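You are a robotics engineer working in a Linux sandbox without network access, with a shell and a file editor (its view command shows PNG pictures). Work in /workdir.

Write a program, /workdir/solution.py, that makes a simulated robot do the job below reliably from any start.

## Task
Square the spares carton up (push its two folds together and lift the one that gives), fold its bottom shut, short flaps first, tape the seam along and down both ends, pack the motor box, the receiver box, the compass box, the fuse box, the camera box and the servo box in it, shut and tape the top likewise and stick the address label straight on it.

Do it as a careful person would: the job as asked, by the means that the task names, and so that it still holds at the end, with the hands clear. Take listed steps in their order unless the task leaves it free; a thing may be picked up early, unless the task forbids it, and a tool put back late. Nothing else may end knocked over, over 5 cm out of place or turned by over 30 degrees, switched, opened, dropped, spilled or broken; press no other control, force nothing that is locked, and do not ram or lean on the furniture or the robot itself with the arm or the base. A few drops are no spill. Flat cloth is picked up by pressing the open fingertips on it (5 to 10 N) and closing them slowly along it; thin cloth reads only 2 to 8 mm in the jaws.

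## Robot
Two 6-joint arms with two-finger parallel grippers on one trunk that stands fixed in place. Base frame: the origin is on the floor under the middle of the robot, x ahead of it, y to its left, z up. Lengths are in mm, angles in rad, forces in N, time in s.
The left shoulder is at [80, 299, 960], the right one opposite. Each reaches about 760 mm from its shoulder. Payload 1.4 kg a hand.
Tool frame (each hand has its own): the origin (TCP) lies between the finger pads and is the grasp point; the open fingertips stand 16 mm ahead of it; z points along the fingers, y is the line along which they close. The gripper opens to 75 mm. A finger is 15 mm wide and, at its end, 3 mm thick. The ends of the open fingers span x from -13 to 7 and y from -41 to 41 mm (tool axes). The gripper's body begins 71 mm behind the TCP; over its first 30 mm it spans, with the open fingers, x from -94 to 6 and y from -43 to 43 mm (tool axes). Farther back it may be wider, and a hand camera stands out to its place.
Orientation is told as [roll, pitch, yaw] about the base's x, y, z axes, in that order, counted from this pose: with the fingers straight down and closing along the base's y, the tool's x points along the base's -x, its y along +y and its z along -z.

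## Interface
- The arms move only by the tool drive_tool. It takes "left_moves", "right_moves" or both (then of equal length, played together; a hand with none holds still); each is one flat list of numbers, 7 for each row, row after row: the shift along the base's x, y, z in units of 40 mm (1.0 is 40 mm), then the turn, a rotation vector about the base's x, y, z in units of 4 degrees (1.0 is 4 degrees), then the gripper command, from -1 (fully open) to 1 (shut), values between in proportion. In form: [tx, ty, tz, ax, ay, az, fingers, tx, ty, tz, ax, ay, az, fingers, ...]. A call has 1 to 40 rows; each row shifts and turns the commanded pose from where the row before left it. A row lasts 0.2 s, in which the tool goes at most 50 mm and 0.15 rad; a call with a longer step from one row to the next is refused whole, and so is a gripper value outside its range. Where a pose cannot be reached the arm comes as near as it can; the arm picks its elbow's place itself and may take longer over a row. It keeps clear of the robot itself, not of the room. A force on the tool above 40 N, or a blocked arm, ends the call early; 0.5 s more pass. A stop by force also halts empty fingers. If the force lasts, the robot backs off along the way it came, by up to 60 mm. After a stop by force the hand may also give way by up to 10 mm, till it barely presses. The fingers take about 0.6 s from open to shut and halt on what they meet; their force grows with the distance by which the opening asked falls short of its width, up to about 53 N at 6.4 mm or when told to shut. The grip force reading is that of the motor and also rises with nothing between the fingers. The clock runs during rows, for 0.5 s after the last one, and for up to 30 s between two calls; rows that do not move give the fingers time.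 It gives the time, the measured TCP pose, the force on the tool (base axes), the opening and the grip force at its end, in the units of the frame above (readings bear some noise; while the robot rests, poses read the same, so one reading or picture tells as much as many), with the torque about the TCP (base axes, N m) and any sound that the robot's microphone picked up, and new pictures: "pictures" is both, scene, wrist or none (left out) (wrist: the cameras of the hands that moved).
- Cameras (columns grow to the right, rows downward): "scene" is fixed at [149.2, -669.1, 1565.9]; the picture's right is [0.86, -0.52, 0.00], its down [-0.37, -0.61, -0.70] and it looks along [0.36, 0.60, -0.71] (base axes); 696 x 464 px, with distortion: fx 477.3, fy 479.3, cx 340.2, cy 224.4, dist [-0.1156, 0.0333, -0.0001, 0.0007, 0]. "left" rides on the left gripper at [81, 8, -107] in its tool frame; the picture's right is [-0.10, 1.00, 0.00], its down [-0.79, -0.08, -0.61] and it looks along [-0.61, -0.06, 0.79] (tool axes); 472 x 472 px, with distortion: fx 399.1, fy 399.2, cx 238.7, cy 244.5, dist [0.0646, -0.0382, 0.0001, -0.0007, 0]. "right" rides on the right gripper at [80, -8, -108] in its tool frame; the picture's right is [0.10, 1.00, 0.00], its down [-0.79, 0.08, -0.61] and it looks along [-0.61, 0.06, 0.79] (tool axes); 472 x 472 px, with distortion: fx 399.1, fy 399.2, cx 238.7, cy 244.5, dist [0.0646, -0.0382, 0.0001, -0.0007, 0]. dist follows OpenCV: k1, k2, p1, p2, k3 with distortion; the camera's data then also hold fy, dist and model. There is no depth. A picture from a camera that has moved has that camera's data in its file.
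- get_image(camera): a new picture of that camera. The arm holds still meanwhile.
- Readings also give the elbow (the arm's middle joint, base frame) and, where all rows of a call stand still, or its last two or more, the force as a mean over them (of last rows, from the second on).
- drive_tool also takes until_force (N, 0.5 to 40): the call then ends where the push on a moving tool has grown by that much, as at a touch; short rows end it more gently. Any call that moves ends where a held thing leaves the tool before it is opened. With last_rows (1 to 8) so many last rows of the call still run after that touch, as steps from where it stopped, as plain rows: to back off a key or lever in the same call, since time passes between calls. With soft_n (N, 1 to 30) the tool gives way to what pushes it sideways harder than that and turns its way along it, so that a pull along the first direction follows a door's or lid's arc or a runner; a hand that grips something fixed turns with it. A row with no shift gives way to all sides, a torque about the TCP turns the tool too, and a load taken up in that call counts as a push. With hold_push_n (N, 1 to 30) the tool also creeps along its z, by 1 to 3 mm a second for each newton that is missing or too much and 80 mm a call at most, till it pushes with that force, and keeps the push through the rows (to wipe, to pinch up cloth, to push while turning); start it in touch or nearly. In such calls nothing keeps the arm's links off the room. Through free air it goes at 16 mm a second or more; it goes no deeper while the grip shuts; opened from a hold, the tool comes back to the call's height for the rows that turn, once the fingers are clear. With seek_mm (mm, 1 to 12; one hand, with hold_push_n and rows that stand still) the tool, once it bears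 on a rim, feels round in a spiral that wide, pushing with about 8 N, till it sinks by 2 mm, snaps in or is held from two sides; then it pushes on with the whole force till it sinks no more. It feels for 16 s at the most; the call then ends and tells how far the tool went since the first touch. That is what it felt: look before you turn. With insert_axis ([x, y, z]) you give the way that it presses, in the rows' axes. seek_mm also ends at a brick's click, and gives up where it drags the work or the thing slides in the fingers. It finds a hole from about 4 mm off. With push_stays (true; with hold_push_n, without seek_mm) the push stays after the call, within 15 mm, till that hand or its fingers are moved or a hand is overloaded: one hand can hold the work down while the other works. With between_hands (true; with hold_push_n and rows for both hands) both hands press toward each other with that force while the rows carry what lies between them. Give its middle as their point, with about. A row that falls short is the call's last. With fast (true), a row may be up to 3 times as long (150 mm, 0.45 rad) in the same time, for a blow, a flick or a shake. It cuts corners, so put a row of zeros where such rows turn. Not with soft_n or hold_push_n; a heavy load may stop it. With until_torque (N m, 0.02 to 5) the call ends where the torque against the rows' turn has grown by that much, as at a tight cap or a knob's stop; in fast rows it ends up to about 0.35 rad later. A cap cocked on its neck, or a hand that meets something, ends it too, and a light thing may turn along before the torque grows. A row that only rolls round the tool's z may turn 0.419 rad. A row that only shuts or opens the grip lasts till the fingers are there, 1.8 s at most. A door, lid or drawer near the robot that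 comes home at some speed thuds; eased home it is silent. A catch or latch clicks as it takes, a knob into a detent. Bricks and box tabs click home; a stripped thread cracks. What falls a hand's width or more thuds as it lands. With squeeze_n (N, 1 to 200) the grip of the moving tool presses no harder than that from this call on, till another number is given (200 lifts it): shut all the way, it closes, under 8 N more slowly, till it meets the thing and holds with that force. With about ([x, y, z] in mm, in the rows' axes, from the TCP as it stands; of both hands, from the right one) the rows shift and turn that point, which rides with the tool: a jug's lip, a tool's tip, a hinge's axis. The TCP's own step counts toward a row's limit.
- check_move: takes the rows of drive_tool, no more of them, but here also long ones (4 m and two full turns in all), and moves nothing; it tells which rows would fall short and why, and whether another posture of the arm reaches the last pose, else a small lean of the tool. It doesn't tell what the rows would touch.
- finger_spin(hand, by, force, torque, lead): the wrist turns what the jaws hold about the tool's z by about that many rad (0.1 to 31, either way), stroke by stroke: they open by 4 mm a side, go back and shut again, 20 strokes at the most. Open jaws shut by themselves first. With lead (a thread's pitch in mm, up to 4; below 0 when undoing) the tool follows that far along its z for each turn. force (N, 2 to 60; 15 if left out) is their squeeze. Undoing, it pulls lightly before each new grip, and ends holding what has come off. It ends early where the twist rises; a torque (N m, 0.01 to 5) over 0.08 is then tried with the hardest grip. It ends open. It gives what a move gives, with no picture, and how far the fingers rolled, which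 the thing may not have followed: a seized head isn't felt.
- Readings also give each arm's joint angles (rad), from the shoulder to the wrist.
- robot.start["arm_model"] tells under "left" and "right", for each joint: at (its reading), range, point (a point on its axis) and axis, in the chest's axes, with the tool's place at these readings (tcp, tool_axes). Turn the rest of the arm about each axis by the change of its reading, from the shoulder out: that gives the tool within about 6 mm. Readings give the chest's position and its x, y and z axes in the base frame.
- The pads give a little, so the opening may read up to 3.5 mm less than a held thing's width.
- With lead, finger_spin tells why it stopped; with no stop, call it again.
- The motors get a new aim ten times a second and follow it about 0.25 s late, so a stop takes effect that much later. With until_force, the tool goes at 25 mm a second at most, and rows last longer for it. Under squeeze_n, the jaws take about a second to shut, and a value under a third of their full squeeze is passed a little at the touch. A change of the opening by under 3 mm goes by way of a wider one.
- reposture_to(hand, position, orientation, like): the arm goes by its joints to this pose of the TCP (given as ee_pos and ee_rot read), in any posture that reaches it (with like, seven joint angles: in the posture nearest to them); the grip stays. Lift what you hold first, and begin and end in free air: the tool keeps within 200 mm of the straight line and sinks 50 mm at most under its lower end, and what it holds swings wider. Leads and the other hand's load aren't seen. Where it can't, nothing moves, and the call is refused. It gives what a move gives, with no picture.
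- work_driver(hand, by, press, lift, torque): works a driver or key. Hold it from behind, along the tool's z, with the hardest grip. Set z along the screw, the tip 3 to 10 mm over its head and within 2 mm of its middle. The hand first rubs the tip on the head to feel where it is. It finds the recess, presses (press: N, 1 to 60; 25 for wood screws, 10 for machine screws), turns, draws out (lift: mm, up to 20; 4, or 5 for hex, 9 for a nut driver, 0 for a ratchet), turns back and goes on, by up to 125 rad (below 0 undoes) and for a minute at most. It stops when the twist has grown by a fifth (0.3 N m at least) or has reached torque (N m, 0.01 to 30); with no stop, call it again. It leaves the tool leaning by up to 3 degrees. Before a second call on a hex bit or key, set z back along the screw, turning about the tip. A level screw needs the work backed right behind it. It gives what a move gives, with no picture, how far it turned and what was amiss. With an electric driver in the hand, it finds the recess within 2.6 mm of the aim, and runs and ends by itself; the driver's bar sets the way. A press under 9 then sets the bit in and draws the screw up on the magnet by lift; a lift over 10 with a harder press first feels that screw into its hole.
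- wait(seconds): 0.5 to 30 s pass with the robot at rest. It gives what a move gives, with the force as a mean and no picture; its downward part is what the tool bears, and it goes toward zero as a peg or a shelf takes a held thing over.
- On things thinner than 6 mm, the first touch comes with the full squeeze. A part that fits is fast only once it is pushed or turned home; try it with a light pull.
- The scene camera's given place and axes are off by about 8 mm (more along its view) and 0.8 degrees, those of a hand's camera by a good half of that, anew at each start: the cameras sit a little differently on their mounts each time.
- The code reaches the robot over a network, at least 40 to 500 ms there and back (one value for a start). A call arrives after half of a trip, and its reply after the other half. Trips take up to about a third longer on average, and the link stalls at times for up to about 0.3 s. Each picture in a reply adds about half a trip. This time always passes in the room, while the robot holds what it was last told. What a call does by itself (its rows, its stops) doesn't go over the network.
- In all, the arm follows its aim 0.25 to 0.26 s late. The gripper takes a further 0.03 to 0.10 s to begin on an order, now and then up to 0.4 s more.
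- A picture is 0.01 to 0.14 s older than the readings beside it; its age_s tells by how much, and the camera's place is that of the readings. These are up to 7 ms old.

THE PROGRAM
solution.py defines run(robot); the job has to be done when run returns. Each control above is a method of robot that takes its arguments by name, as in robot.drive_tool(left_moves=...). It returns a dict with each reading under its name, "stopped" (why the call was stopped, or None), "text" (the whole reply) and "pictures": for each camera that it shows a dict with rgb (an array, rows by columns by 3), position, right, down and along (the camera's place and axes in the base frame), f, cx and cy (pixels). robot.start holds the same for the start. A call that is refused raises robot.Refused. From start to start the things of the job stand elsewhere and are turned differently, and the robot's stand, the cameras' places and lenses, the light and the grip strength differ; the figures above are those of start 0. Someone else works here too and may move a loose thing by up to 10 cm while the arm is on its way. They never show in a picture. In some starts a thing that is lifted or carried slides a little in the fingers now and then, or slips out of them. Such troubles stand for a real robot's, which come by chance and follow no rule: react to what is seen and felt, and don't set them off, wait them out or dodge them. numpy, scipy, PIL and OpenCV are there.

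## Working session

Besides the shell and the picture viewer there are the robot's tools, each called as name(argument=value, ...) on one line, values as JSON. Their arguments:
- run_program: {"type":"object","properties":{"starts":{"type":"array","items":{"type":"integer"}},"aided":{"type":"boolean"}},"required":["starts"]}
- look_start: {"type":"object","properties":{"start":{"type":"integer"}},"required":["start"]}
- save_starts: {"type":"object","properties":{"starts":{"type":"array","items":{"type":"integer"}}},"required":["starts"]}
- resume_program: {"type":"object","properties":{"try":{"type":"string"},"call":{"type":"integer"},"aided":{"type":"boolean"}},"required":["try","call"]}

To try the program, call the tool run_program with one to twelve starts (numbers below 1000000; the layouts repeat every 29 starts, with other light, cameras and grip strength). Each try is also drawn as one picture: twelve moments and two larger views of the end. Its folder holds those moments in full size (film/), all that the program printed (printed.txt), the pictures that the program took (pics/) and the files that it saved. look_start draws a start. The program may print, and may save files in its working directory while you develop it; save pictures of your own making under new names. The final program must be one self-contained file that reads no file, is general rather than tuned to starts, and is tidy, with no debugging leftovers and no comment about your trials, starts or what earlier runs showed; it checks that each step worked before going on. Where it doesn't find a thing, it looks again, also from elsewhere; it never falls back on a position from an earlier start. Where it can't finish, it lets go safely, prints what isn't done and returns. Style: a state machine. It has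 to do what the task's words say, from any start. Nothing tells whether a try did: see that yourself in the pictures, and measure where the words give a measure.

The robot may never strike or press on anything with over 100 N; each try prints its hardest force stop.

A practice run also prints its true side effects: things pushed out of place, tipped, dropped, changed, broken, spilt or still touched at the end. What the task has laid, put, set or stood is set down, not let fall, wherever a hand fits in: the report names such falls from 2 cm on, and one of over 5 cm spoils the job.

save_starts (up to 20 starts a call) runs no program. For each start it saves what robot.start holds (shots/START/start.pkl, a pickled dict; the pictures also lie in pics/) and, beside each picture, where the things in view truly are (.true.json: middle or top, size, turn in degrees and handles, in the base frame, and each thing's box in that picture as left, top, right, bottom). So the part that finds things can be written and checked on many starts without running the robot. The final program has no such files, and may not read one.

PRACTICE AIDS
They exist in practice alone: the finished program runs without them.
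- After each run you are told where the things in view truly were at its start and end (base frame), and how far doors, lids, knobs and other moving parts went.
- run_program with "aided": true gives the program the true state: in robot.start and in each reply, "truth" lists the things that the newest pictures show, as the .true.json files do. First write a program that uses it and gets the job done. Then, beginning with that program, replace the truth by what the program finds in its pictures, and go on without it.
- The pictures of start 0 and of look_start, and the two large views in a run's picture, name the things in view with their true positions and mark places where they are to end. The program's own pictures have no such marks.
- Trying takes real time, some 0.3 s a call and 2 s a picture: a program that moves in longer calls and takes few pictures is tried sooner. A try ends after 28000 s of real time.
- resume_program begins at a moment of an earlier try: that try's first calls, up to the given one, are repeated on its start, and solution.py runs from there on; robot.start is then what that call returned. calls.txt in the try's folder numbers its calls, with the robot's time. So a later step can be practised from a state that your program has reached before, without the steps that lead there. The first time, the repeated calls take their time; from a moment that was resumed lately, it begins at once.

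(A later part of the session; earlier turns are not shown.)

```bash
cd /workdir; for f in dev/dv.py dev/see.py dev/t10.py dev/t11.py dev/t12.py dev/t13.py dev/x1.py dev/dry.py dev/sh.py dev/lg dev/cart.py solution.py; do echo "=== $f"; cat $f; done
```

```text
=== dev/dv.py
"""development wrapper: logging, truth, dry runs"""
import sys,os,glob,pickle,builtins,time
sys.path[:0]=['/workdir/src','/workdir/dev']
import numpy as np, cv2
np.set_printoptions(precision=2, suppress=True, linewidth=200)
from cart import true_carton
from base import print, Cam
from a_core import *
DRY='/runs/' not in os.getcwd()
I=lambda v:'['+' '.join(f'{x:.0f}' for x in v)+']'
class Dev:
    def boot(s,run=None):
        s.n=0; s.log=[]; s.truth={}; s.watch=[]; s.clock=s.robot.start['clock']; s.extra=None
        if run:
            L=pickle.load(open(glob.glob(f'/workdir/runs/{run}*/log.pkl')[0],'rb'))
            r=min([r for r in L if 'clock' in r],key=lambda r:abs(r['clock']-s.clock)+sum(norm(vec(*r[h+'_ee_pos'])-s.robot.start[h+'_ee_pos']) for h in SIDE)/3)
            s.n=r['n']; s.log=[x for x in L if x['n']<=s.n]; print('resumed',s.n,r['clock'],s.clock)
            for x in s.log:
                for t in x.get('truth') or []: s.truth[t['name'].replace('spares carton','C')]=dict(t,n=x['n'])
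            for h,a in s.arms.items():
                a.told=r['cmd'][h]
                if 'aim' in r: a.aim=Aim(**r['aim'][h]); a.load=Load(**r['load'][h]); a.offsets=r['offsets'][h]
                else: a.aim=Aim(*a.told,37.5*(1-r['grip'][h]))
            s.saved=r.get('saved')
            cl=[l.split() for l in open(glob.glob(f'/workdir/runs/{run}*/calls.txt')[0]) if l[0].isdigit()]
            s.n=max(int(c[0]) for c in cl if float(c[1])<=s.clock+.05)
            for x in s.log: x['n']=min(x['n'],s.n)
        s.keep(s.robot.start)
        return s
    def keep(s,r):
        for t in r.get('truth') or []: s.truth[t['name'].replace('spares carton','C')]=dict(t,n=s.n)
        s.clock=r.get('clock',s.clock)
        if DRY: return
        s.log.append(dict({k:v for k,v in r.items() if k!='pictures'},n=s.n,cmd={h:a.told for h,a in s.arms.items()},aim={h:dict(vars(a.aim)) for h,a in s.arms.items()},load={h:dict(vars(a.load)) for h,a in s.arms.items()},offsets={h:a.offsets for h,a in s.arms.items()},
             joints={h:a.joints for h,a in s.arms.items()},widths={h:a.width for h,a in s.arms.items()},pictures={c:{k:v for k,v in P.items() if k!='rgb'} for c,P in (r.get('pictures') or {}).items()}))
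        for c,P in (r.get('pictures') or {}).items(): cv2.imwrite(f'p{s.n:03d}_{c}.png',np.ascontiguousarray(P['rgb'][:,:,::-1]))
        pickle.dump(s.log,open('log.pkl','wb'))
    def angles(s):
        o=[]
        for k,t in s.truth.items():
            if t['n']!=s.n: continue
            if 'now' in t:
                if 'wall' in k: o.append(f"th={180-t['now'] if 'back' in k else t['now']:.0f}")
                elif abs(t['now'])>2: o.append(''.join(w[0] for w in k.split()[1:3])+f"={t['now']:.0f}")
            elif k in s.watch: o.append(f"{k}:{I(t.get('centre',t.get('top')))} y{t['yaw']:.0f} t{t.get('tilt')}")
        return ' '.join(sorted(set(o)))
    def send(s,**a):
        r=super().send(**a); s.n+=1; s.keep(r)
        out=f"#{s.n} t={r['clock']:.0f}"
        for h,arm in s.arms.items():
            if h+'_moves' in a:
                now=arm.now(); sp=now.place+now.axes@arm.aim.point
                out+=f" {h[0].upper()}{I(sp)} e{I(sp-arm.aim.spot)} r{np.degrees(norm(turn_of(now.axes@arm.aim.axes.T))):.0f} F{I(arm.force+arm.load.weight*Z)} w{arm.width:.0f}"
        ex=[l for l in r['text'].split('\n') if not l.startswith(('clock','left_','right_','chest','left joints','right joints'))]
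        if not DRY: print(out,'|',s.angles(),' '.join(ex)[:200],s.extra() if s.extra else '')
        return r
    def play(s,rows,**o):
        for h in rows[0]:
            m=[s.arms[h].margin(r[h]) for r in rows]; i=int(np.argmin(m))
            if m[i]<0: print(f'  !! #{s.n+1} {h} limit {m[i]:.2f} row {i}/{len(rows)}',I(rows[i][h].spot),s.arms[h].motors(rows[i][h])[0])
            g=np.array([s.gaps(h,s.arms[h].posture(r[h]),r[h].opening,s.obstacles(),r.get(OTHER[h]))[0] for r in rows]); g[:,11:21]+=10
            i,j=np.unravel_index(g.argmin(),g.shape)
            if g[i,j]<2: print(f'  .. #{s.n+1} {h} gap {g[i,j]:.0f} row {i}/{len(rows)}',[n for n,k in [('upper',4),('fore',9),('wrist',11),('tip',21),('finger',33),('fbase',41),('body',47),('motor',50),('rod',54),('cam',55),('load',999)] if j<k][0],j)
        super().play(rows,**o)
    def pic(s,*cams):
        for c in cams:
            r=s.robot.get_image(camera=c); s.n+=1; s.keep(r)
            if not DRY: print(f'#{s.n} pic {c} |',s.angles())
        return r
    def true_carton(s,back=1):
        r=None if DRY else true_carton([t for t in s.truth.values() if t['n']>=s.n-back])
        if r: print('   carton',I(r[0]),'u',r[1][:,0],'v',r[1][:,1],'th',round(np.degrees(r[2])))
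        return r
=== dev/see.py
from dv import *
from c_sight import *
import types
def load_views(run,sel=None):
    d=glob.glob(f'/workdir/runs/{run}')[0]; L=pickle.load(open(d+'/log.pkl','rb')); out=[]
    for r in L:
        for c,P in r['pictures'].items():
            f=f"{d}/p{r['n']:03d}_{c}.png"
            if (sel is not None and r['n'] not in sel) or not os.path.exists(f): continue
            v=View(c,dict(P,rgb=cv2.imread(f)[:,:,::-1]),{h:types.SimpleNamespace(joints=r['joints'][h],width=r['widths'][h]) for h in SIDE}); v.n=r['n']; out.append(v)
    return out,L
def draw(v,things,H=400,crop=False):
    im=np.clip(v.rgb*140*(.6+.4*v.open[...,None]),0,255).astype(np.uint8)[:,:,::-1].copy(); k=H/im.shape[0]; o=np.zeros(2)
    B=[b for t in things for b in t.blocks]; a,b,sh,P,N,ow=v.outline(B); px=v.pixels(P)
    if v.camera=='scene':
        c=v.pixels(vec(450,0,800)); r=min(int((300 if crop else 620)*v.focal[0]/v.depths(vec(450,0,800))),230); o=np.clip(c-r,0,vec(*v.size)-2*r).astype(int); im=im[o[1]:o[1]+2*r,o[0]:o[0]+2*r]; k=H/(2*r)
    im=cv2.resize(im,(H,H),interpolation=cv2.INTER_AREA if k<1 else cv2.INTER_CUBIC)
    for i in set(ow):
        m=v.edges(B[i].tint,px[ow==i],N[ow==i],3)
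        for p,e in zip(px[ow==i],m): cv2.circle(im,((p-o+.5)*k-.5).round().astype(int),1,(0,255,0) if abs(e)<2 else (255,0,255),-1)
    cv2.putText(im,f'{getattr(v,"n","")}{v.camera[0]}',(4,16),0,.55,(0,0,255),2); return im
def sheet(ims,cols,f='/workdir/v/a.png'):
    ims=ims+[ims[0]*0]*(-len(ims)%cols); cv2.imwrite(f,np.vstack([np.hstack(ims[i:i+cols]) for i in range(0,len(ims),cols)]))
def truths(T):
    T={t['name']:t for t in T}; o={}; Rz=lambda a:turn(Z*rad(a))
    for k in BOXES:
        if k+' box' in T: t=T[k+' box']; o[k]=Thing(k,vec(*t['centre'])-Z*t['size'][2]/2,Rz(t['yaw']))
    if 'red tape gun' in T: t=T['red tape gun']; o['gun']=Thing('gun',vec(*t['centre'])+Rz(t['yaw'])@vec(141,-50,0),Rz(t['yaw']))
    if 'address label' in T: t=T['address label']; o['feeder']=o['label']=Thing('feeder',vec(*t['centre']),Rz(t['yaw']+90))
    r=true_carton(T.values())
    if r: o['carton']=Carton('carton',r[0],r[1],np.degrees(r[2]),vec(*[T.get(f'spares carton {w} {"bottom" if e<0 else "top"} flap',{}).get('now',np.nan) for w,e in FLAPS]))
    return o
def diff(a,t):
    per={'motor':90,'compass':90}.get(a.name,180 if a.name in BOXES else 360)
    return f"{a.name[:4]}{I(np.r_[(a.place-t.place)[:2 if abs(a.place[2]-t.place[2])<1.5 else 3],wrap(bearing(a.axes[:,0])-bearing(t.axes[:,0]),per)])}"
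=== dev/t10.py
import sys; sys.path.insert(0,'/workdir/dev')
from see import *
FLATD=vec(30,30,0,0,0,20)
def blank():
    o={'carton':Carton('carton',vec(450,80,746.1),turn(-Z*np.pi/2),2.2),'gun':Thing('gun',vec(600,-300,769),np.eye(3)),'feeder':Thing('feeder',vec(500,-430,815),np.eye(3))}
    return o|{k:Thing(k,vec(490,290,740),np.eye(3)) for k in BOXES}
def seekall(S,views):
    T={}
    for k,t in blank().items(): T[k]=S.seek(t,views,(300,330 if k in BOXES else 250),60 if k in('feeder','gun') else 180,T['gun'].blocks if k in BOXES else ())
    return T
def doubt(k): return np.r_[FLATD,.3,[.3]*8] if k=='carton' else FLATD
def survey(run,verbose=True):
    V,L=load_views(run); V=[v for v in V if v.camera=='scene' or v.arms[v.camera][1]>70]; S=Sight(); TT=truths([t for r in L for t in r.get('truth') or []]); t0=time.time()
    for h in SIDE: S.find_tips(h,[v for v in V if v.camera==h])
    tipmount={h:S.errors[h][:3].copy() for h in SIDE}
    for v in V: v.settle(S.errors)
    sc=[v for v in V if v.camera=='scene']; T=seekall(S,sc)
    F=S.fit(sc,[(t,doubt(k)) for k,t in T.items()],reaches=(5,3,3))
    rep=lambda F:print(f'{time.time()-t0:.0f}s',' '.join(diff(f.thing,TT[f.thing.name])+f'{f.support:.1f}' for f in F if f.thing.name in TT))
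    if verbose: rep(F)
    good=[f.thing for f in F if f.support>.5]
    for h in SIDE: S.align(h,[v for v in V if v.camera==h],good)
    F=S.fit(V,[(t,doubt(t.name)) for t in good],reaches=(16,12,8,5),calibrate=True)
    T=seekall(S,V)
    F=S.fit(V,[(t,doubt(k)) for k,t in T.items()],reaches=(12,8,5)); T={f.thing.name:f.thing for f in F}
    def slits(C):
        P=np.array([[C.at(-30+ds,e*t,6) for ds in range(-4,5)] for e in (1,-1) for t in range(62,122,6)]); r=[]
        for v in V:
            px=v.pixels(P); val=sample(v.value,px); r+=list((1-val.min(1)/val.max(1))[sample(v.open,px).min(1)>.9])
        return np.median(r)
    c=[T['carton'],T['carton'].slid(T['carton'].place,180)]; T['carton']=max(c,key=slits)
    if verbose: print('    slits',[round(slits(x),2) for x in c])
    F=S.fit(V,[(t,doubt(k)) for k,t in T.items()],reaches=(8,5,3,3),calibrate=True); rep(F)
    if verbose:
        for h in SIDE: print('   ',h,tipmount[h].round(1),S.errors[h][:3].round(1),np.degrees(S.errors[h][3:]).round(1),S.tip_misses(h,S.errors[h]).round(1))
    return S,V,F,TT
if __name__=='__main__':
    S,V,F,TT=survey(sys.argv[1])
    sheet([draw(v,[f.thing for f in F]) for v in V if v.n in(3,9,15,17,19,27,29,30)],4)
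=== dev/t11.py
import sys; sys.path.insert(0,'/workdir/dev')
from t10 import *
import c_sight
D={}
for d in sorted(glob.glob('/workdir/runs/03[01]_*')):
    run=os.path.basename(d); P0=dict(PLAY)
    S,V,F,TT=survey(run,False); L=pickle.load(open(d+'/log.pkl','rb'))
    W=[(f.thing.slid(TT[f.thing.name].place,0),vec(.4,.4,0,0,0,3)) if f.thing.name in BOXES else (f.thing.slid(TT[f.thing.name].place,0),np.minimum(doubt(f.thing.name),3 if f.thing.name!='carton' else np.r_[.5,.5,[3]*13])) for f in F if f.thing.name in TT]
    for h in SIDE: PLAY[h]=np.r_[8,8,8,.02,.02,.02,[0]*6]
    F=S.fit(V,W,reaches=(20,16,12,8,5,3,3),calibrate=True); PLAY.update(P0)
    B=[b for f in F for b in f.thing.blocks]; D[run]=dict(tips=S.tips,views=[])
    for v in V:
        if v.camera=='scene' or v.n==0: continue
        a,b,sh,P,N,ow=v.outline(B); px=v.pixels(P); ok=np.zeros(len(P),bool)
        for i in set(ow): ok[ow==i]=abs(v.edges(B[i].tint,px[ow==i],N[ow==i],3))<1.5
        if ok.sum()<40 or ok.mean()<.7: continue
        pull=(np.c_[N*v.focal,-(N*(px-v.centre)).sum(1)]@v.axes.T/v.depths(P)[:,None])[ok]; J=np.c_[pull,np.cross(P[ok]-v.place,pull)]
        prev=[r['joints'][v.camera] for r in L if r['n']<v.n and norm(r['joints'][v.camera]-v.joints)>.05][-1]
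        D[run]['views'].append(dict(h=v.camera,n=v.n,q=v.joints,p=v.place,R=v.axes,H=J.T@J,dir=np.clip((v.joints-prev)/.02,-1,1)))
pickle.dump(D,open('/workdir/dev/poses2.pkl','wb'))
=== dev/t12.py
import sys; sys.path.insert(0,'/workdir/dev')
from see import *
D=pickle.load(open('/workdir/dev/poses2.pkl','rb'))
src=open('/workdir/dev/t6.py').read(); exec(src[src.index('def grav'):src.index('def eye')])
names=[f'off{i+1}' for i in range(6)]+['mx','my','mz','mrx','mry','mrz']+[f'flex{i+1}' for i in range(6)]+[f'dir{i+1}' for i in range(6)]+[f'gs{i+1}' for i in range(6)]+[f'gain{i+1}' for i in range(6)]+[f'g{i+1}{a}' for i in range(6) for a in ('x','y','z','rx','ry','rz')]+['tx','ty','tz']
def fk2(h,v,x):
    g=x[36:72].reshape(6,6); q=v['q']+rad(x[:6]+x[12:18]*(v['g']-[0,7,6,.8,0,0])+x[18:24]*v['dir']+x[24:30]*np.tanh(v['g']/.03)*[0,0,0,0,1,1]+x[30:36]*(v['q']-[0,.2,1.6,1,0,0]))
    p=vec(60,300*SIDE[h],960); R=np.eye(3)
    for k,(ax,a,step) in enumerate([(2,q[0],(20,0,0)),(1,q[1],(0,0,264)),(1,q[2]-np.pi/2,(245,0,60)),(1,q[3],(74,0,0)),(2,q[4],(0,0,0)),(0,q[5],(166.35,0,-44))]):
        p=p+R@g[k,:3]; R=R@(turn(rad(g[k,3:])) if g[k,3:].any() else np.eye(3))@about(ax,a); p=p+R@vec(*step)
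    R=R@FLANGE; p,R=p+R@MOUNTS[h][0],R@MOUNTS[h][1]; return p+R@x[6:9],R@turn(rad(x[9:12]))
def res(h,run,Vs,x):
    o=[]
    for v in Vs: p,R=fk2(h,v,x); o.append(v['W']@np.r_[p-v['p'],turn_of(R@v['R'].T)])
    pl,ax=MOUNTS[h]; l=(((SEEN_TIP+x[72:75]+37.5*Y)*[(1,-1,1),(1,1,1)]-pl)@ax-x[6:9])@turn(rad(x[9:12]))
    return np.concatenate(o+[400*(l[:,:2]/l[:,2:]-D[run]['tips'][h]).ravel()])
LIN=[]
for run in D:
  for h in SIDE:
    Vs=[v for v in D[run]['views'] if v['h']==h]
    for v in Vs: v['g']=grav(h,v['q']); v['W']=np.linalg.cholesky(np.linalg.inv(np.linalg.inv(v['H'])*1.5**2+np.diag([.3]*3+[.0008]*3)**2)).T
    f=least_squares(lambda y:np.r_[res(h,run,Vs,np.r_[y,[0]*63]),y/np.r_[[3]*6,[5]*3,[.5]*3]],np.zeros(12),method='lm'); x=np.r_[f.x,[0]*63]; r=res(h,run,Vs,x)
    J=np.array([(res(h,run,Vs,x+e*.01)-r)/.01 for e in np.eye(75)]).T; LIN.append((run,h,J,J@x-r))
pickle.dump((names,LIN),open('/workdir/dev/lin.pkl','wb'))
=== dev/t13.py
import pickle,numpy as np
names,LIN=pickle.load(open('/workdir/dev/lin.pkl','rb'))
mu=np.zeros(75); sg=np.r_[[3]*6,[5]*3,[.5]*3,[.3]*24,np.tile([2,2,2,.3,.3,.3],6),.3,.3,.3]; s2=1
sg0=sg.copy()*2; sg0[:12]=.01; sg0[72:]=[3,1,.5]
for it in range(300):
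    A=np.diag(1/sg0**2); b=np.zeros(75); K=[]
    for _,h,J,y in LIN:
        Si=np.linalg.inv(J*sg**2@J.T+s2*np.eye(len(y))); A+=J.T@Si@J; b+=J.T@Si@y; K.append(Si)
    mu=np.linalg.solve(A,b); X=[];G=[];e=0;n=0
    for (_,h,J,y),Si in zip(LIN,K):
        x=sg**2*(J.T@Si@(y-J@mu)); g=sg**2*np.diag(J.T@Si@J); X.append(x); G.append(g); e+=((y-J@(mu+x))**2).sum(); n+=len(y)-g.sum()
    sg=np.sqrt((np.array(X)**2).sum(0)/(np.sum(G,0)+1e-12))+1e-6; s2=e/n
print('noise',s2**.5); se=np.sqrt(np.diag(np.linalg.inv(A)))
print('mean',[f'{n}={m:.2f}±{e:.2f}' for n,m,e in zip(names,mu,se) if abs(m)>2*e or n[0]=='t'])
print('std',[f'{n}={s:.2f}' for n,s in zip(names,sg) if s>.02])
np.set_printoptions(precision=1,suppress=True,linewidth=200)
for k in range(0,len(LIN),2): print(LIN[k][0],*[(mu+X[k+j])[[0,1,2,36,37,38,39,40]] for j in (0,1)])
=== dev/x1.py
from dv import *
from b_things import *
GUN_BALLS=[(0,0,z,14) for z in (-14,14)]+[(-11,16,z,9) for z in (-18,0,18)]+[(-45,20,z,18) for z in (-14,12)]+[(-104+28*cos(a),59+28*sin(a),0,32) for a in np.arange(6)*np.pi/3]+[(x,33,0,19) for x in range(-170,-290,-22)]
def grasp(th,gx,rev):
    return vec(gx,33,0),frame(swing(-Z,X,th),X if rev else -X)
def gun_load(gp,gR): return Load(4.6,gR.T@(vec(-122,42,0)-gp),[(*(gR.T@(vec(*b[:3])-gp)),b[3]) for b in GUN_BALLS])
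class B(Dev,Mover):
    gun=[Block(vec(552,-271,769),turn(Z*rad(10)),vec(153,62,29))]
    def obstacles(s): return [PLINTH,*s.C.panels().values(),*s.gun,Block(vec(419,287,752),np.eye(3),vec(35,35,12)),Block(vec(545,-467,777),turn(Z*rad(-121)),vec(60,72,38))]
    def look(s,*c):
        s.pic('scene',*c); r=s.true_carton(len(c))
        if r: s.C=replace(s.C,middle=r[0],axes=r[1],shear=np.degrees(r[2]))
    def work(s):
        d=-s.C.axes[:,0]*vec(1,1,0); return s.C.middle+Z*50.5,d,np.cross(d,Z)
    def fetch(b):
        GR=turn(Z*rad(10)); Gp=vec(552,-271,769)+GR@vec(141,-50,0)
        gp,gR=grasp(20,-205,0); a=Aim(Gp+GR@gp-2*Z,GR@gR,60); b.travel(right=a.backed(70)); b.gun=[]
        b.move(right=a,speed=80); b.fingers('right',0,3); b.right.load=gun_load(gp,gR); a=a.opened(0)
        T=turn(Z*rad(65)); a2=Aim(a.place+vec(-70,-70,0),T@a.axes)
        b.move(right=[a.shifted(30*Z),a2.shifted(30*Z),a2],speed=80); b.right.load=Load(); b.move(right=a2); b.fingers('right',60); b.move(right=a2.opened(60).backed(70))
        Gp,GR=a2.place+T@(Gp-a.place),T@GR; b.gun=[Block(Gp-GR@vec(141,-50,0),GR,vec(153,62,29))]
        gp,gR=grasp(20,-180,1); a=Aim(Gp+GR@gp-2*Z,GR@gR,60); b.travel(right=a.backed(70)); b.gun=[]
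        b.move(right=a,speed=80); b.fingers('right',0,3); b.right.load=gun_load(gp,gR); b.move(right=a.opened(0).shifted(80*Z))
    def roller(b,s,z,be,F=(0,0)):
        o,d,f=b.work(); gp,gR=grasp(20,-191,1); gx=swing(-d,-Z,be); GR=np.c_[gx,np.cross(-f,gx),-f]
        return Aim.at(o+d*s+Z*z,GR@gR,0,d*F[0]+Z*F[1],-gR.T@gp)
=== dev/dry.py
import sys,os,glob,pickle,json,time
os.makedirs('/tmp/dry',exist_ok=True); os.chdir('/tmp/dry'); sys.path[:0]=['/workdir/dev','/workdir']
from base import Fake
if len(sys.argv)>2:
    L=pickle.load(open(glob.glob(f'/workdir/runs/{sys.argv[1]}*/log.pkl')[0],'rb')); T=[float(l.split()[1]) for l in open(glob.glob(f'/workdir/runs/{sys.argv[1]}*/calls.txt')[0]) if l.split()[0]==sys.argv[2]][0]; st=[r for r in L if 'clock' in r and r['clock']<=T+.05][-1]; st=dict(st,pictures={})
else: st=pickle.load(open(f'/workdir/shots/{sys.argv[1]}/start.pkl','rb')); st['truth']=json.load(open(f'/workdir/shots/{sys.argv[1]}/pics/000_scene.true.json'))['things']
import solution
f=Fake(st); t=time.time(); solution.run(f); print('clock',f.r['clock'],'cpu',round(time.time()-t,1))
=== dev/sh.py
import sys,cv2,glob,numpy as np
R=glob.glob(f'/workdir/runs/{sys.argv[1]}*')[0]; H=int(sys.argv[2]); cols=int(sys.argv[3]); ims=[]
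for a in sys.argv[4:]:
    c={'s':'scene','S':'scene','l':'left','r':'right'}[a[-1]]; im=cv2.imread(f'{R}/p{int(a[:-1]):03d}_{c}.png')
    if im is None: print('missing',a); continue
    if a[-1]=='s': im=im[90:350,190:450]
    im=cv2.resize(im,(int(im.shape[1]*H/im.shape[0]),H),interpolation=cv2.INTER_AREA if H<im.shape[0] else cv2.INTER_CUBIC)
    cv2.putText(im,a,(4,16),0,.55,(0,0,255),2); ims.append(im)
rows=[np.hstack(ims[i:i+cols]) for i in range(0,len(ims),cols)]; W=max(r.shape[1] for r in rows)
cv2.imwrite('/workdir/v/a.png',np.vstack([np.pad(r,((0,0),(0,W-r.shape[1]),(0,0))) for r in rows]))
=== dev/lg
#!/bin/bash
d=$(ls -d /workdir/runs/${1}* | tail -1); cut -c1-${2:-230} $d/log.txt | sed 's/[a-z]*fl=-\?[01] //g; s/bawa=[0-9]* //; s/riwa=[0-9]*//; s/  */ /g'
=== dev/cart.py
from base import *
from scipy.optimize import least_squares
def parts(c,M,th):
    u,v,w=M.T; a=u*np.cos(th)+w*np.sin(th); n=u*np.sin(th)-w*np.cos(th)
    mid={'front':c-80*a-1.5*w,'back':c+80*a+1.5*w,'left':c-110*u-1.5*n,'right':c+110*u+1.5*n}; o={}
    for k,m in mid.items():
        o['C' if k=='front' else f'C {k} wall']=m; H=50.5 if k in('front','back') else 47
        o[f'C {k} top flap']=m+H*v; o[f'C {k} bottom flap']=m-H*v
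    return o
def true_carton(things):
    T={t['name'].replace('spares carton','C'):t for t in things}
    obs={k:V(*t['pivot' if 'flap' in k else 'centre']) for k,t in T.items() if k=='C' or 'wall' in k or 'flap' in k}
    th=[rad(180-t['now'] if 'back' in k else t['now']) for k,t in T.items() if 'wall' in k]
    if len(obs)<3: return None
    best=None
    for R0 in Rot.create_group('O').as_matrix()[::2]:
        def res(x):
            M=rotv(x[3:6])@R0; P=parts(x[:3],M,x[6]); r=[P[k]-p for k,p in obs.items()]+[[200*(x[6]-th[0]) if th else 2*(x[6]-1.57)]]
            for k,t in T.items():
                if 'wall' in k: r.append(60*(V(*t['axis'])+M[:,1]))
            return np.concatenate(r)
        f=least_squares(res,np.r_[np.mean(list(obs.values()),0),0,0,0,th[0] if th else 1.57],max_nfev=25)
        if best is None or f.cost<best[0]: best=(f.cost,f.x[:3],rotv(f.x[3:6])@R0,f.x[6])
        if f.cost<15: break
    return best[1:]
def look(b,pic=True):
    if pic: b.pic('scene')
    r=true_carton([t for t in b.truth.values() if t['n']>=b.n-(1 if pic else 0)])
    if r is None: print('   carton not seen'); return None
    c,M,th=r; print('   carton',c.round(0),'u',M[:,0],'v',M[:,1],'th',round(deg(th)))
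    return r
=== solution.py
import sys; sys.path.insert(0,'/workdir/dev')
from dv import *
SURVEY=[(210,470,940,-20,50,-60),(200,440,910,-50,50,-30),(490,250,1020,-70,60,40),(430,70,940,0,80,20),(280,100,880,-50,60,-30),(340,200,910,50,50,30),(220,510,970,-40,70,-20)]
class B(Dev,Mover):
    def obstacles(s): return [PLINTH,Block(vec(500,0,770),np.eye(3),vec(500,900,50)),Block(vec(770,0,900),np.eye(3),vec(200,330,200))]
def run(robot):
    b=B(robot).boot()
    P={h:[Aim.at(vec(x,y*s,z),pointing(c*s,d,r*s),75) for x,y,z,c,d,r in SURVEY] for h,s in SIDE.items()}
    b.travel(right=P['right'][-1])
    for h in ('left','right'):
        for a in P[h]: b.travel(**{h:a}); b.pic(h)
    b.pic('scene')
```

```bash
cd /workdir; for f in runs/017_start0/solution.py runs/018_start0/solution.py runs/022_start0/solution.py; do echo "=== $f"; cat $f; done; grep -n "class Fake" -A75 dev/base.py
```

```text
=== runs/017_start0/solution.py
import sys; sys.path.insert(0,'/workdir/dev')
from cart import *
def run(robot):
    b=resume(robot,'013')
    c=V(466,121,740); a=rad(-79); u=V(np.cos(a),np.sin(a),0); v=np.cross(Z,u)
    def at(s,z,tilt,fw=0.6):
        R=frame(-Z*np.cos(rad(tilt))+u*np.sin(rad(tilt))+v*fw,-v)
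        return (c+u*s+Z*z-16*R[:,2],R,1)
    def rt(th,off=0):
        t=rad(th); r=140; o=off
        return at(110+r*np.cos(t)+o*np.sin(t),3+r*np.sin(t)-o*np.cos(t),np.interp(th,[20,60,90,130],[-50,-45,-25,0]))
    def tp(th,F=0,up=0):
        p,R,g=at(160*np.cos(rad(th))-20,9+up+160*np.sin(rad(th)),15,.3); return (*press('left',p,R,-Z*F),1)
    b.play({'right':b.via('right',[rt(60,15),rt(78,10)]+[rt(t) for t in range(80,121,5)])})
    b.play({'left':b.via('left',[at(-190,50,50,0),at(-240,120,30,0),at(-200,190,15,.3),tp(120,0,30),tp(120),tp(120,4)],v=20)}); b.angles()
    b.play({'right':b.via('right',[rt(90,40)])}); b.angles()
    b.play({'left':b.via('left',[tp(t,3) for t in range(120,151,5)])}); b.angles()
    b.play({'left':b.via('left',[tp(t) for t in range(150,89,-5)]+[tp(90,0,30)])}); b.angles()
    c,M,th=look(b) or (V(466,121,823),np.c_[u,v,Z],1.57)
    def clamp(h,c,M,gap,F=0,lean=55,p0=22):
        u,v,w=M.T; n=-u*SIDE[h]; f=v*np.cos(rad(p0))-w*np.sin(rad(p0))
        R=frame(f*np.cos(rad(lean))-n*np.sin(rad(lean)),-n)
        tip=c+n*(113+gap); p=tip-R@V(5,0,16)
        return (*press(h,p,R,-n*F,tip),-.6)
    b.play({'left':b.via('left',[at(-200,190,15,.3)])})
    b.play({h:b.joint(h,*clamp(h,c,M,50)) for h in SIDE},pics='both')
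    b.play({h:b.via(h,[clamp(h,c,M,0),clamp(h,c,M,0,6)],v=10) for h in SIDE},pics='both')
    M2=np.c_[-Y,-Z,X]; c2=V(430,0,871); rv=logR(M2@M.T); P=[]
    for t in np.linspace(0,1,19):
        Mt=rotv(rv*t)@M; ct=c+(c2-c)*t; ct[2]=740+131*abs(Mt[2,1])+83*abs(Mt[2,2])+15; P.append((ct,Mt))
    b.play({h:b.via(h,[clamp(h,*p,0,6) for p in P]) for h in SIDE}); look(b)
    b.play({h:b.via(h,[clamp(h,c2,M2,0,6),clamp(h,c2,M2,0),clamp(h,c2,M2,40)],v=8) for h in SIDE},pics='both'); 
    c,M,th=look(b,0) or (c2,M2,1.57)
    def sf(h,a,r=62,off=5):
        n=-M[:,0]*SIDE[h]; t=rad(a); tip=c+n*110+Z*47+r*(Z*np.cos(t)-n*np.sin(t))+off*(n*np.cos(t)+Z*np.sin(t))
        l=rad(np.interp(a,[0,90,150],[45,30,15])); R=frame(-Z*np.cos(l)-n*np.sin(l)+X*.1,n)
        return tip-R@V(np.interp(a,[60,150],[-10,4]),0,16),R,1
    b.play({h:b.via(h,[sf(h,0,off=30)]) for h in SIDE},pics='both')
    for mx in (90,120,150):
        b.play({h:b.via(h,[sf(h,a) for a in range(0,mx+1,10)]) for h in SIDE},pics='both')
        b.play({h:b.via(h,[sf(h,a) for a in range(mx,-1,-10)]) for h in SIDE},pics='both')
    look(b,0)
=== runs/018_start0/solution.py
import sys; sys.path.insert(0,'/workdir/dev')
from dv import *
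from b_things import *
class B(Dev,Mover):
    def obstacles(s): return [PLINTH,*s.C.panels().values(),Block(vec(552,-271,769),turn(Z*rad(10)),vec(153,62,29)),Block(vec(419,287,752),np.eye(3),vec(35,35,12))]
    def look(s,*c):
        s.pic('scene',*c); r=s.true_carton(len(c))
        if r: s.C=replace(s.C,middle=r[0],axes=r[1],shear=np.degrees(r[2]))
def run(robot):
    b=B(robot).boot('017')
    u=heading(-75); b.C=Carton(vec(485,86,823),np.c_[u,np.cross(Z,u),Z],94)
    def clamp(h,C,gap,F=0,ph=40,lean=55):
        u,v,w=C.axes.T; n=-u*SIDE[h]; f=swing(np.cross(Z,u),-Z,ph)
        return Aim.at(C.middle+n*(113+gap)-v*28,frame(swing(f,-n,lean),-n),0,-n*F,vec(5,0,16))
    b.move(right=b.right.aim.shifted(vec(0,-40,10)))
    b.travel(**{h:clamp(h,b.C,40) for h in SIDE})
    b.move(speed=50,**{h:[clamp(h,b.C,0),clamp(h,b.C,0,5)] for h in SIDE})
    C=b.C; M=C.axes; M2=np.c_[-Y,-Z,X]; c2=vec(430,0,871); rv=turn_of(M2@M.T); P=[]
    for t in np.linspace(0,1,13):
        Mt=turn(rv*t)@M; ct=C.middle+(c2-C.middle)*t; ct[2]=740+131*abs(Mt[2,1])+83*abs(Mt[2,2])+15; P.append((Carton(ct,Mt),40+70*t))
    b.C=Carton(vec(2000,0,0),M)
    for k in (0,4,8):
        b.move(speed=80,**{h:[clamp(h,c,0,5,ph) for c,ph in P[k:k+5]] for h in SIDE}); b.true_carton(0)
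    b.C=C=Carton(c2,M2)
    b.move(speed=40,**{h:[clamp(h,C,0,5,110),clamp(h,C,0,0,110),clamp(h,C,40,0,110)] for h in SIDE}); b.look()
    C=b.C
    def sf(h,a,r=62,off=4):
        m,n,_,_=C.wall(h); tip=m+Z*47+r*swing(Z,-n,a)+off*swing(n,Z,a)
        R=frame(swing(-Z,-n,np.interp(a,[0,90,150],[45,35,25]))+X*.1,n)
        return Aim.at(tip,R,point=vec(np.interp(a,[60,150],[-10,4]),0,16))
    b.travel(**{h:sf(h,0,off=30) for h in SIDE})
    b.C=replace(C,flaps={('left',-1):170,('right',-1):170})
    for mx in (90,120,150):
        b.move(**{h:[sf(h,a) for a in range(0,mx+1,10)] for h in SIDE}); b.pic('scene')
        b.move(**{h:[sf(h,a) for a in range(mx,-1,-10)] for h in SIDE}); b.look('left','right')
=== runs/022_start0/solution.py
import sys; sys.path.insert(0,'/workdir/dev')
from x1 import *
def run(robot):
    b=B(robot).boot('018')
    u=heading(-88); b.C=C=Carton(vec(428,3,871),np.c_[u,-Z,np.cross(u,-Z)],75)
    def sf(h,a,r=64,off=4,F=1,yaw=-88):
        n=-heading(yaw)*SIDE[h]; tip=C.middle-X*(yaw+88)*.6+n*111.5+Z*47+r*swing(Z,-n,a)+off*swing(n,Z,a)
        R=frame(swing(-Z,-n,np.interp(a,[0,90,135,175],[45,39,30,6]))+X*(.05+(h=='right')*np.interp(a,[0,90,160],[.3,.1,0])),n)
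        M=np.interp(a,[0,25,50,75,100,135,175],[0,.42,.5,.38,.25,.2,.2])
        return Aim.at(tip,R,0,-F*M/r*1000*swing(n,Z,a),vec(np.interp(a,[60,150],[-10,4]),0,16))
    b.travel(**{h:sf(h,0,off=30) for h in SIDE})
    b.C=replace(C,middle=C.middle+X*1000)
    b.move(speed=60,**{h:[sf(h,0),sf(h,20),sf(h,20,yaw=-78),sf(h,20,yaw=-68)]+[sf(h,a,yaw=-68) for a in range(30,161,10)] for h in SIDE}); b.true_carton(0)
    b.move(**{h:[sf(h,a,F=0,yaw=-68) for a in range(160,-1,-10)] for h in SIDE}); 
    u=heading(-70); b.C=Carton(vec(428,3,871),np.c_[u,-Z,np.cross(u,-Z)],88)
    b.look()
    b.C.flaps.update({('left',-1):90,('right',-1):90})
    o,d,f=b.work()
    def lf(h,a,r=62,off=4,F=1):
        n=f*SIDE[h]; e=d*SIDE[h]; tip=o+n*81.5+r*swing(Z,-n,a)+off*swing(n,Z,a)
        R=pointing(bearing(-d)-5,48,0) if h=='left' else pointing(45,38,-75)
        M=np.interp(a,[0,25,50,75,100],[0,.42,.5,.38,.25])*1.4
        return Aim.at(tip,R,0,-F*M/r*1000*swing(n,Z,a),vec(2,0,16) if h=='left' else TIP)
    b.move(**{h:b.arms[h].aim.shifted(Y*SIDE[h]*40+Z*15-X*10) for h in SIDE})
    b.travel(**{h:lf(h,0,off=18) for h in SIDE})
    b.C.flaps.update({(k,-1):90 for k in WALLS})
    a0=0
    for a1 in (15,30,50,70,90):
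        b.move(speed=60,**{h:[lf(h,a) for a in np.linspace(a0,a1,4)] for h in SIDE}); a0=a1; b.true_carton(0)
    b.look('left','right')
180:class Fake:
181-    """follows commands exactly; for checking reach offline"""
182-    class Refused(Exception): pass
183-    def __init__(s,start):
184-        s.start=start; s.r=dict(start); s.P={h:(V(*start[h+'_ee_pos']),rpy2R(start[h+'_ee_rot'])) for h in SIDE}
185-    def drive_tool(s,pictures='none',**k):
186-        for h in SIDE:
187-            rows=np.array(k.get(h+'_moves',[])).reshape(-1,7)
188-            for r in rows:
189-                assert np.linalg.norm(r[:3])*40<=50 and np.linalg.norm(rad(r[3:6]*4))<=.15, r
190-                s.P[h]=(s.P[h][0]+r[:3]*40,rotv(rad(r[3:6]*4))@s.P[h][1])
191-            s.r[h+'_ee_pos']=s.P[h][0]; s.r[h+'_ee_rot']=R2rpy(s.P[h][1])
192-        s.r['clock']=round(s.r['clock']+.7+.2*max(len(k.get(h+'_moves',[])) for h in SIDE)/7,1)
193-        return dict(s.r,stopped=None,text='',pictures={})
194-    def wait(s,seconds): return s.drive_tool()
195-    def get_image(s,camera): return dict(stopped=None,text='',pictures={})
196-def loaded(h,p,R,loads):
197-    """command pose at which the arm rests at p,R while it exerts the forces F at the points"""
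198-    q,m=ik(h,np.array(p,float),R)
199-    if m<0: print('  !! unreachable (loaded)',h,p,q,round(m,2))
200-    return fk(h,q+sum(jac(h,q,at)[:3].T@np.array(F,float) for at,F in loads)/KQ)
```

```bash
cd /workdir; for f in 011 012 013 023 024 025 028 029; do echo "=== $f"; cat runs/${f}_start0/solution.py; done; cat dev/opt.py
```

```text
=== 011
import sys; sys.path.insert(0,'/workdir/dev')
from base import *
def run(robot):
    b=resume(robot,'008')
    c=V(466,120,740); a=rad(-80.3); u=V(np.cos(a),np.sin(a),0); v=np.cross(Z,u)
    def at(s,z,tilt,F):
        R=frame(-Z*np.cos(rad(tilt))+u*np.sin(rad(tilt)),-v)
        return (*press('left' if s<250 else 'right',c+u*s+Z*z-16*R[:,2],R,F),1)
    def st(th,F,off=0):
        s,z=110-220*np.cos(rad(th)),3+220*np.sin(rad(th)); d=unit(u*(270-s)-Z*z)
        return at(s-2-off*(d@u),z-off*d[2],25,d*F), at(273,-3,min(5,50-th*.85),-u*F*(d@u))
    def mv(a,bb,n,**kw):
        P=[st(*(V(*a)+(V(*bb)-a)*t)) for t in np.arange(1,n+1)/n]
        b.play({'left':b.via('left',[p[0] for p in P]),'right':b.via('right',[p[1] for p in P])},**kw)
        if 'pics' not in kw: b.angles()
    mv((13,20),(13,6),8)
    mv((13,6),(30,5),8)
    mv((30,5),(60,4),10)
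    mv((60,4),(90,3),10,pics='both')
    mv((90,3),(90,0),3)
    mv((90,0),(80,0),5)
    mv((80,0),(70,0),5)
    mv((70,0),(60,0),5,pics='both')
    mv((60,0),(50,0),5)
    mv((50,0),(40,0),5,pics='both')
=== 012
import sys; sys.path.insert(0,'/workdir/dev')
from base import *
def run(robot):
    b=resume(robot,'011')
    c=V(461,128,740); a=rad(-79); u=V(np.cos(a),np.sin(a),0); v=np.cross(Z,u)
    def at(s,z,tilt,fw=0):
        R=frame(-Z*np.cos(rad(tilt))+u*np.sin(rad(tilt))+v*fw,-v)
        return (c+u*s+Z*z-16*R[:,2],R,1)
    def rt(th,off=0):
        t=rad(th); r=140; o=6+off
        return at(110+r*np.cos(t)+o*np.sin(t),3+r*np.sin(t)-o*np.cos(t),np.interp(th,[20,60,90,130],[-50,-45,-25,0]))
    def re(th):
        t=rad(th); return at(110+160*np.cos(t)-4,160*np.sin(t)-8,-35)
    b.play({'left':b.via('left',[at(-125,120,50),at(-116,0,50)]),'right':b.via('right',[at(285,25,-35)])})
    b.play({'right':b.via('right',[re(t) for t in range(19,80,5)]+[rt(80),rt(90)])}); b.angles()
    for mx in (110,125,140):
        b.play({'right':b.via('right',[rt(t) for t in range(90,mx+1,5)]+[rt(mx)]*2)},pics='scene')
        for lo in range(mx-15,60,-15):
            b.play({'right':b.via('right',[rt(lo+10),rt(lo+5),rt(lo)])}); b.angles()
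        if mx==110: b.play({'left':b.via('left',[at(-116,4,70)])})
    b.play({'right':b.via('right',[re(t) for t in range(65,15,-5)])},pics='both')
=== 013
import sys; sys.path.insert(0,'/workdir/dev')
from base import *
def run(robot):
    b=resume(robot,'011')
    c=V(461,128,740); a=rad(-79); u=V(np.cos(a),np.sin(a),0); v=np.cross(Z,u)
    def at(s,z,tilt,fw=0.6):
        R=frame(-Z*np.cos(rad(tilt))+u*np.sin(rad(tilt))+v*fw,-v)
        return (c+u*s+Z*z-16*R[:,2],R,1)
    def rt(th,off=0):
        t=rad(th); r=140; o=6+off
        return at(110+r*np.cos(t)+o*np.sin(t),3+r*np.sin(t)-o*np.cos(t),np.interp(th,[20,60,90,130],[-50,-45,-25,0]))
    def re(th):
        t=rad(th); return at(110+160*np.cos(t)-4,160*np.sin(t)-8,-35)
    b.play({'left':b.via('left',[at(-125,120,40,0),at(-116,0,40,0)]),'right':b.via('right',[at(285,25,-35)])})
    b.play({'right':b.via('right',[re(t) for t in range(19,80,5)]+[rt(80),rt(90)])}); b.angles()
    for mx in (110,125,140):
        b.play({'right':b.via('right',[rt(t) for t in range(90,mx+1,5)]+[rt(mx)]*2)},pics='scene')
        for lo in range(mx-15,60,-15):
            b.play({'right':b.via('right',[rt(lo+10),rt(lo+5),rt(lo)])}); b.angles()
        if mx==110: b.play({'left':b.via('left',[at(-116,2,60,0)])})
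    b.play({'right':b.via('right',[re(t) for t in range(65,15,-5)])},pics='both')
=== 023
import sys; sys.path.insert(0,'/workdir/dev')
from x1 import *
def run(robot):
    b=B(robot).boot('022')
    u=heading(-75); b.C=Carton(vec(421,7,871),np.c_[u,-Z,np.cross(u,-Z)],90,{(k,-1):90 for k in WALLS})
    o,d,f=b.work()
    hold=lambda w,F,t:Aim.at(o+Z*2+f*t,pointing(bearing(-d),50),w,-Z*F,vec(4,0,16))
    b.move(left=hold(0,6,19),speed=40)
    b.play([{'left':hold(w,6,19-w/2)} for w in (8,16,24,32,38,38)])
    b.move(left=hold(38,17,0),rest=1); b.look('left')
    b.move(right=[b.right.aim.shifted(0*Z),b.right.aim.shifted(50*Z-f*60)]); b.look('right')
    b.fetch(); b.look()
    b.travel(right=b.roller(-155,-45,112)); b.look('right')
    b.move(right=[b.roller(-126,-45,112),b.roller(-126,-45,112,(5,0))],speed=50,rest=2); b.look()
    for z in (-25,-5): b.move(right=b.roller(-126,z,112,(5,0)),speed=50)
    b.look('left')
    b.move(right=[b.roller(-122,11,112,(4,-4)),b.roller(-110,15,112,(0,-6))],speed=50); b.look('left')
    for s in (-90,-70,-50): b.move(right=b.roller(s,15,112,(0,-6)),speed=50)
    b.look('left','right')
=== 024
import sys; sys.path.insert(0,'/workdir/dev')
from x1 import *
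def run(robot):
    b=B(robot).boot('023')
    u=heading(-75); b.C=Carton(vec(427,8,871),np.c_[u,-Z,np.cross(u,-Z)],90,{(k,-1):90 for k in WALLS})
    o,d,f=b.work()
    b.move(right=[b.roller(-126,-5,112,(0,1)),b.roller(-126,22,112,(0,1))],speed=50); b.look('left')
    b.move(right=[b.roller(-100,28,112,(1,0))],speed=50)
    b.move(right=[b.roller(-100,15,112,(1,0)),b.roller(-100,15,112,(1,-6))],speed=50); b.look('left')
    for s in (-75,-50): b.move(right=b.roller(s,15,112,(1,-6)),speed=50)
    b.look('left')
    b.move(left=[b.left.aim.shifted(0*Z),b.left.aim.shifted(40*Z+70*d).opened(0)]); b.look('left')
    L=Aim.at(o+d*70+f*62+Z*2,pointing(-95,20,-65),0,-Z*10)
    b.travel(left=L.shifted(25*Z)); b.move(left=[L.shifted(0*Z),L],speed=50)
    for s,be in ((-10,106),(30,100),(70,94),(100,90)): b.move(right=b.roller(s,15,be,(1,-6)),speed=50)
    b.look('left')
    b.move(right=b.roller(100,15,90,(1,0)))
    b.move(right=b.roller(165,15,75,(1,0)),speed=50); b.look('left')
    for g in range(15,91,15):
        b.move(right=b.roller(113+52*cos(rad(g))+14*sin(rad(g)),1.5-52*sin(rad(g))+14*cos(rad(g)),75,(cos(rad(g)),-sin(rad(g)))),speed=50)
        if 'snap' in b.heard: break
    b.look('left')
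    b.move(right=b.roller(165,-30,75),speed=50); b.look('left')
=== 025
import sys; sys.path.insert(0,'/workdir/dev')
from x1 import *
def run(robot):
    b=B(robot).boot('024')
    u=heading(-74); b.C=Carton(vec(421,5,871),np.c_[u,-Z,np.cross(u,-Z)],90,{(k,-1):90 for k in WALLS})
    o,d,f=b.work()
    b.move(right=b.roller(110,20,92))
    for s in (140,168): b.move(right=b.roller(s,18,95),speed=50)
    b.look('left')
    for g in range(20,91,10):
        b.move(right=b.roller(113+55*cos(rad(g))+14*sin(rad(g)),1.5-55*sin(rad(g))+14*cos(rad(g)),np.interp(g,[0,50,90],[95,90,75])),speed=50)
        print('g',g)
        if 'snap' in b.heard: break
        if g in (50,70): b.look('left')
    b.look('left')
    b.move(right=b.roller(175,-30,95),speed=50); b.look('left')
    b.move(right=b.roller(175,30,105),speed=50); b.look('left')
=== 028
import sys; sys.path.insert(0,'/workdir/dev')
from x1 import *
def run(robot):
    b=B(robot).boot('026'); b.gun=[]; b.watch=['address label','label feeder']
    u=heading(-71); b.C=Carton(vec(428,-2,871),np.c_[u,-Z,np.cross(u,-Z)],90,{(k,-1):90 for k in WALLS})
    o,d,f=b.work()
    gp,gR=grasp(20,-191,1); GR=turn(Z*rad(72)); a=Aim(vec(455,-275,756),GR@gR)
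    b.travel(right=a.shifted(50*Z)); b.move(right=a,speed=50); b.right.load=Load(); b.move(right=a); b.fingers('right',50); b.move(right=b.right.eased(a.opened(50).backed(50)))
    b.gun=[Block(a.place+GR@(vec(-141,50,0)-gp),GR,vec(153,62,29))]
    e=heading(-31); edge=vec(529,-457,815)-57*e; pt=vec(-3,0,8)
    P=lambda s,z,w,dip=8:Aim.at(edge+e*s+Z*z-np.cross(Z,e)*10,pointing(27,dip,90),w,point=pt)
    b.travel(right=P(-40,25,24,25)); b.look('right')
    b.move(right=P(-25,0,24),speed=50); b.look('right')
    b.move(right=P(9,0,24),speed=40); b.look('right')
    b.fingers('right',0,3); b.look('right')
    for s,z in ((-3,3),(-30,8),(-70,12),(-110,20)): b.move(right=P(s,z,0),speed=40); b.look('right')
    b.move(right=P(-110,80,0)); b.look('right')
    Q=lambda t,z,w=0,dip=25:Aim.at(o+f*t+Z*z+d*20,pointing(30,dip,90),w,point=pt)
    b.right.load=Load(0,np.zeros(3),[(-30,0,30,45),(30,0,30,45)])
    b.travel(left=Aim.at(o+d*120+Z*75,pointing(-71,40)),right=Q(-45,130)); b.look('left','right')
=== 029
import sys; sys.path.insert(0,'/workdir/dev')
from x1 import *
def run(robot):
    b=B(robot).boot('028'); b.gun=[]; b.watch=['address label']
    u=heading(-71); b.C=Carton(vec(428,-3,871),np.c_[u,-Z,np.cross(u,-Z)],90,{(k,-1):90 for k in WALLS})
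    o,d,f=b.work(); o=o+Z*1.5; pt=vec(-3,0,8); b.right.load=Load()
    p=o-f*58+d*45; e=heading(-38); n=np.cross(Z,e)
    Q=lambda z,w=0,s=0:Aim.at(p+Z*z-heading(20)*s,pointing(20,9,90),w,point=pt)
    L=lambda s,t,z,F=0:Aim.at(p+e*s+n*(10+t)+Z*z,pointing(-75,55,-20),0,-Z*F)
    b.travel(left=L(50,0,110).shifted(vec(10,60,0))); b.move(right=Q(60)); b.look('left')
    for z in (35,20,8): b.move(right=Q(z),speed=40); b.look('left')
    b.move(left=[L(60,0,30),L(60,0,0),L(60,0,0,5)],speed=60); b.look('left')
    b.fingers('right',10); b.look('left')
    b.move(right=Q(8,10,15),speed=30); b.look('left')
    b.move(right=Q(8,10,50),speed=30); b.look('left')
    b.move(right=Q(30,10,90))
    b.move(left=[L(60,0,0),L(60,0,30),L(0,0,30)],speed=60); b.look('left')
    b.move(left=[L(0,0,0),L(0,0,0,5),L(0,0,0),L(20,0,80)],speed=60); b.look('left','right')
from x1 import *
from base import Fake
st=pickle.load(open('/workdir/shots/0/start.pkl','rb')); M=Mover(Fake(st))
NAMES=[('upper',4),('fore',9),('wrist',11),('tip',15),('tip2',21),('finger',33),('fbase',41),('body',47),('motor',50),('rod',54),('cam',55),('load',999)]
def name(j): return [n for n,k in NAMES if j<k][0]
def score(steps,verbose=False,jm=200):
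    """steps: list of (dict side->aim, blocks); returns list of slack values (mm)"""
    out=[]
    for k,(aims,blocks) in enumerate(steps):
        for h,a in aims.items():
            arm=M.arms[h]; q,m=arm.motors(a)
            g=M.gaps(h,arm.posture(a),a.opening,[PLINTH,*blocks],aims.get(OTHER[h],Aim(vec(100,SIDE[OTHER[h]]*600,1000),FINGERS_DOWN)))[0].copy()
            g[11:15]+=100; g[15:21]+=22; g[21:27]+=15; g[27:33]+=8; g[55:60]+=100; g[60:62]+=20; g[62:68]+=8
            out+= [g.min(),m*jm]
            if verbose: print(k,h,I(a.spot),'q',q,f'm {m:.2f} gap {g.min():.0f}',name(g.argmin()))
    return np.array(out)
def soft(v,T=4): return -T*np.log(np.exp(-(v-v.min())/T).sum())+v.min()
def maximize(fn,x0,sig,gens=25,pop=24,seed=0):
    rng=np.random.default_rng(seed); x=np.array(x0,float); sig=np.ones(len(x))*sig; best=(fn(x),x)
    for g in range(gens):
        P=x+sig*rng.normal(size=(pop,len(x))); v=np.array([fn(p) for p in P]); i=np.argsort(-v)[:pop//4]
        if v[i[0]]>best[0]: best=(v[i[0]],P[i[0]])
        sig=.65*sig+.35*np.sqrt(((P[i]-x)**2).mean(0)); x=P[i].mean(0)
    return best
def carton(c,dd,flaps={},up=-1,shear=90):
    u=-heading(dd); return Carton(vec(*c),np.c_[u,up*Z,np.cross(u,up*Z)],shear,flaps)
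```

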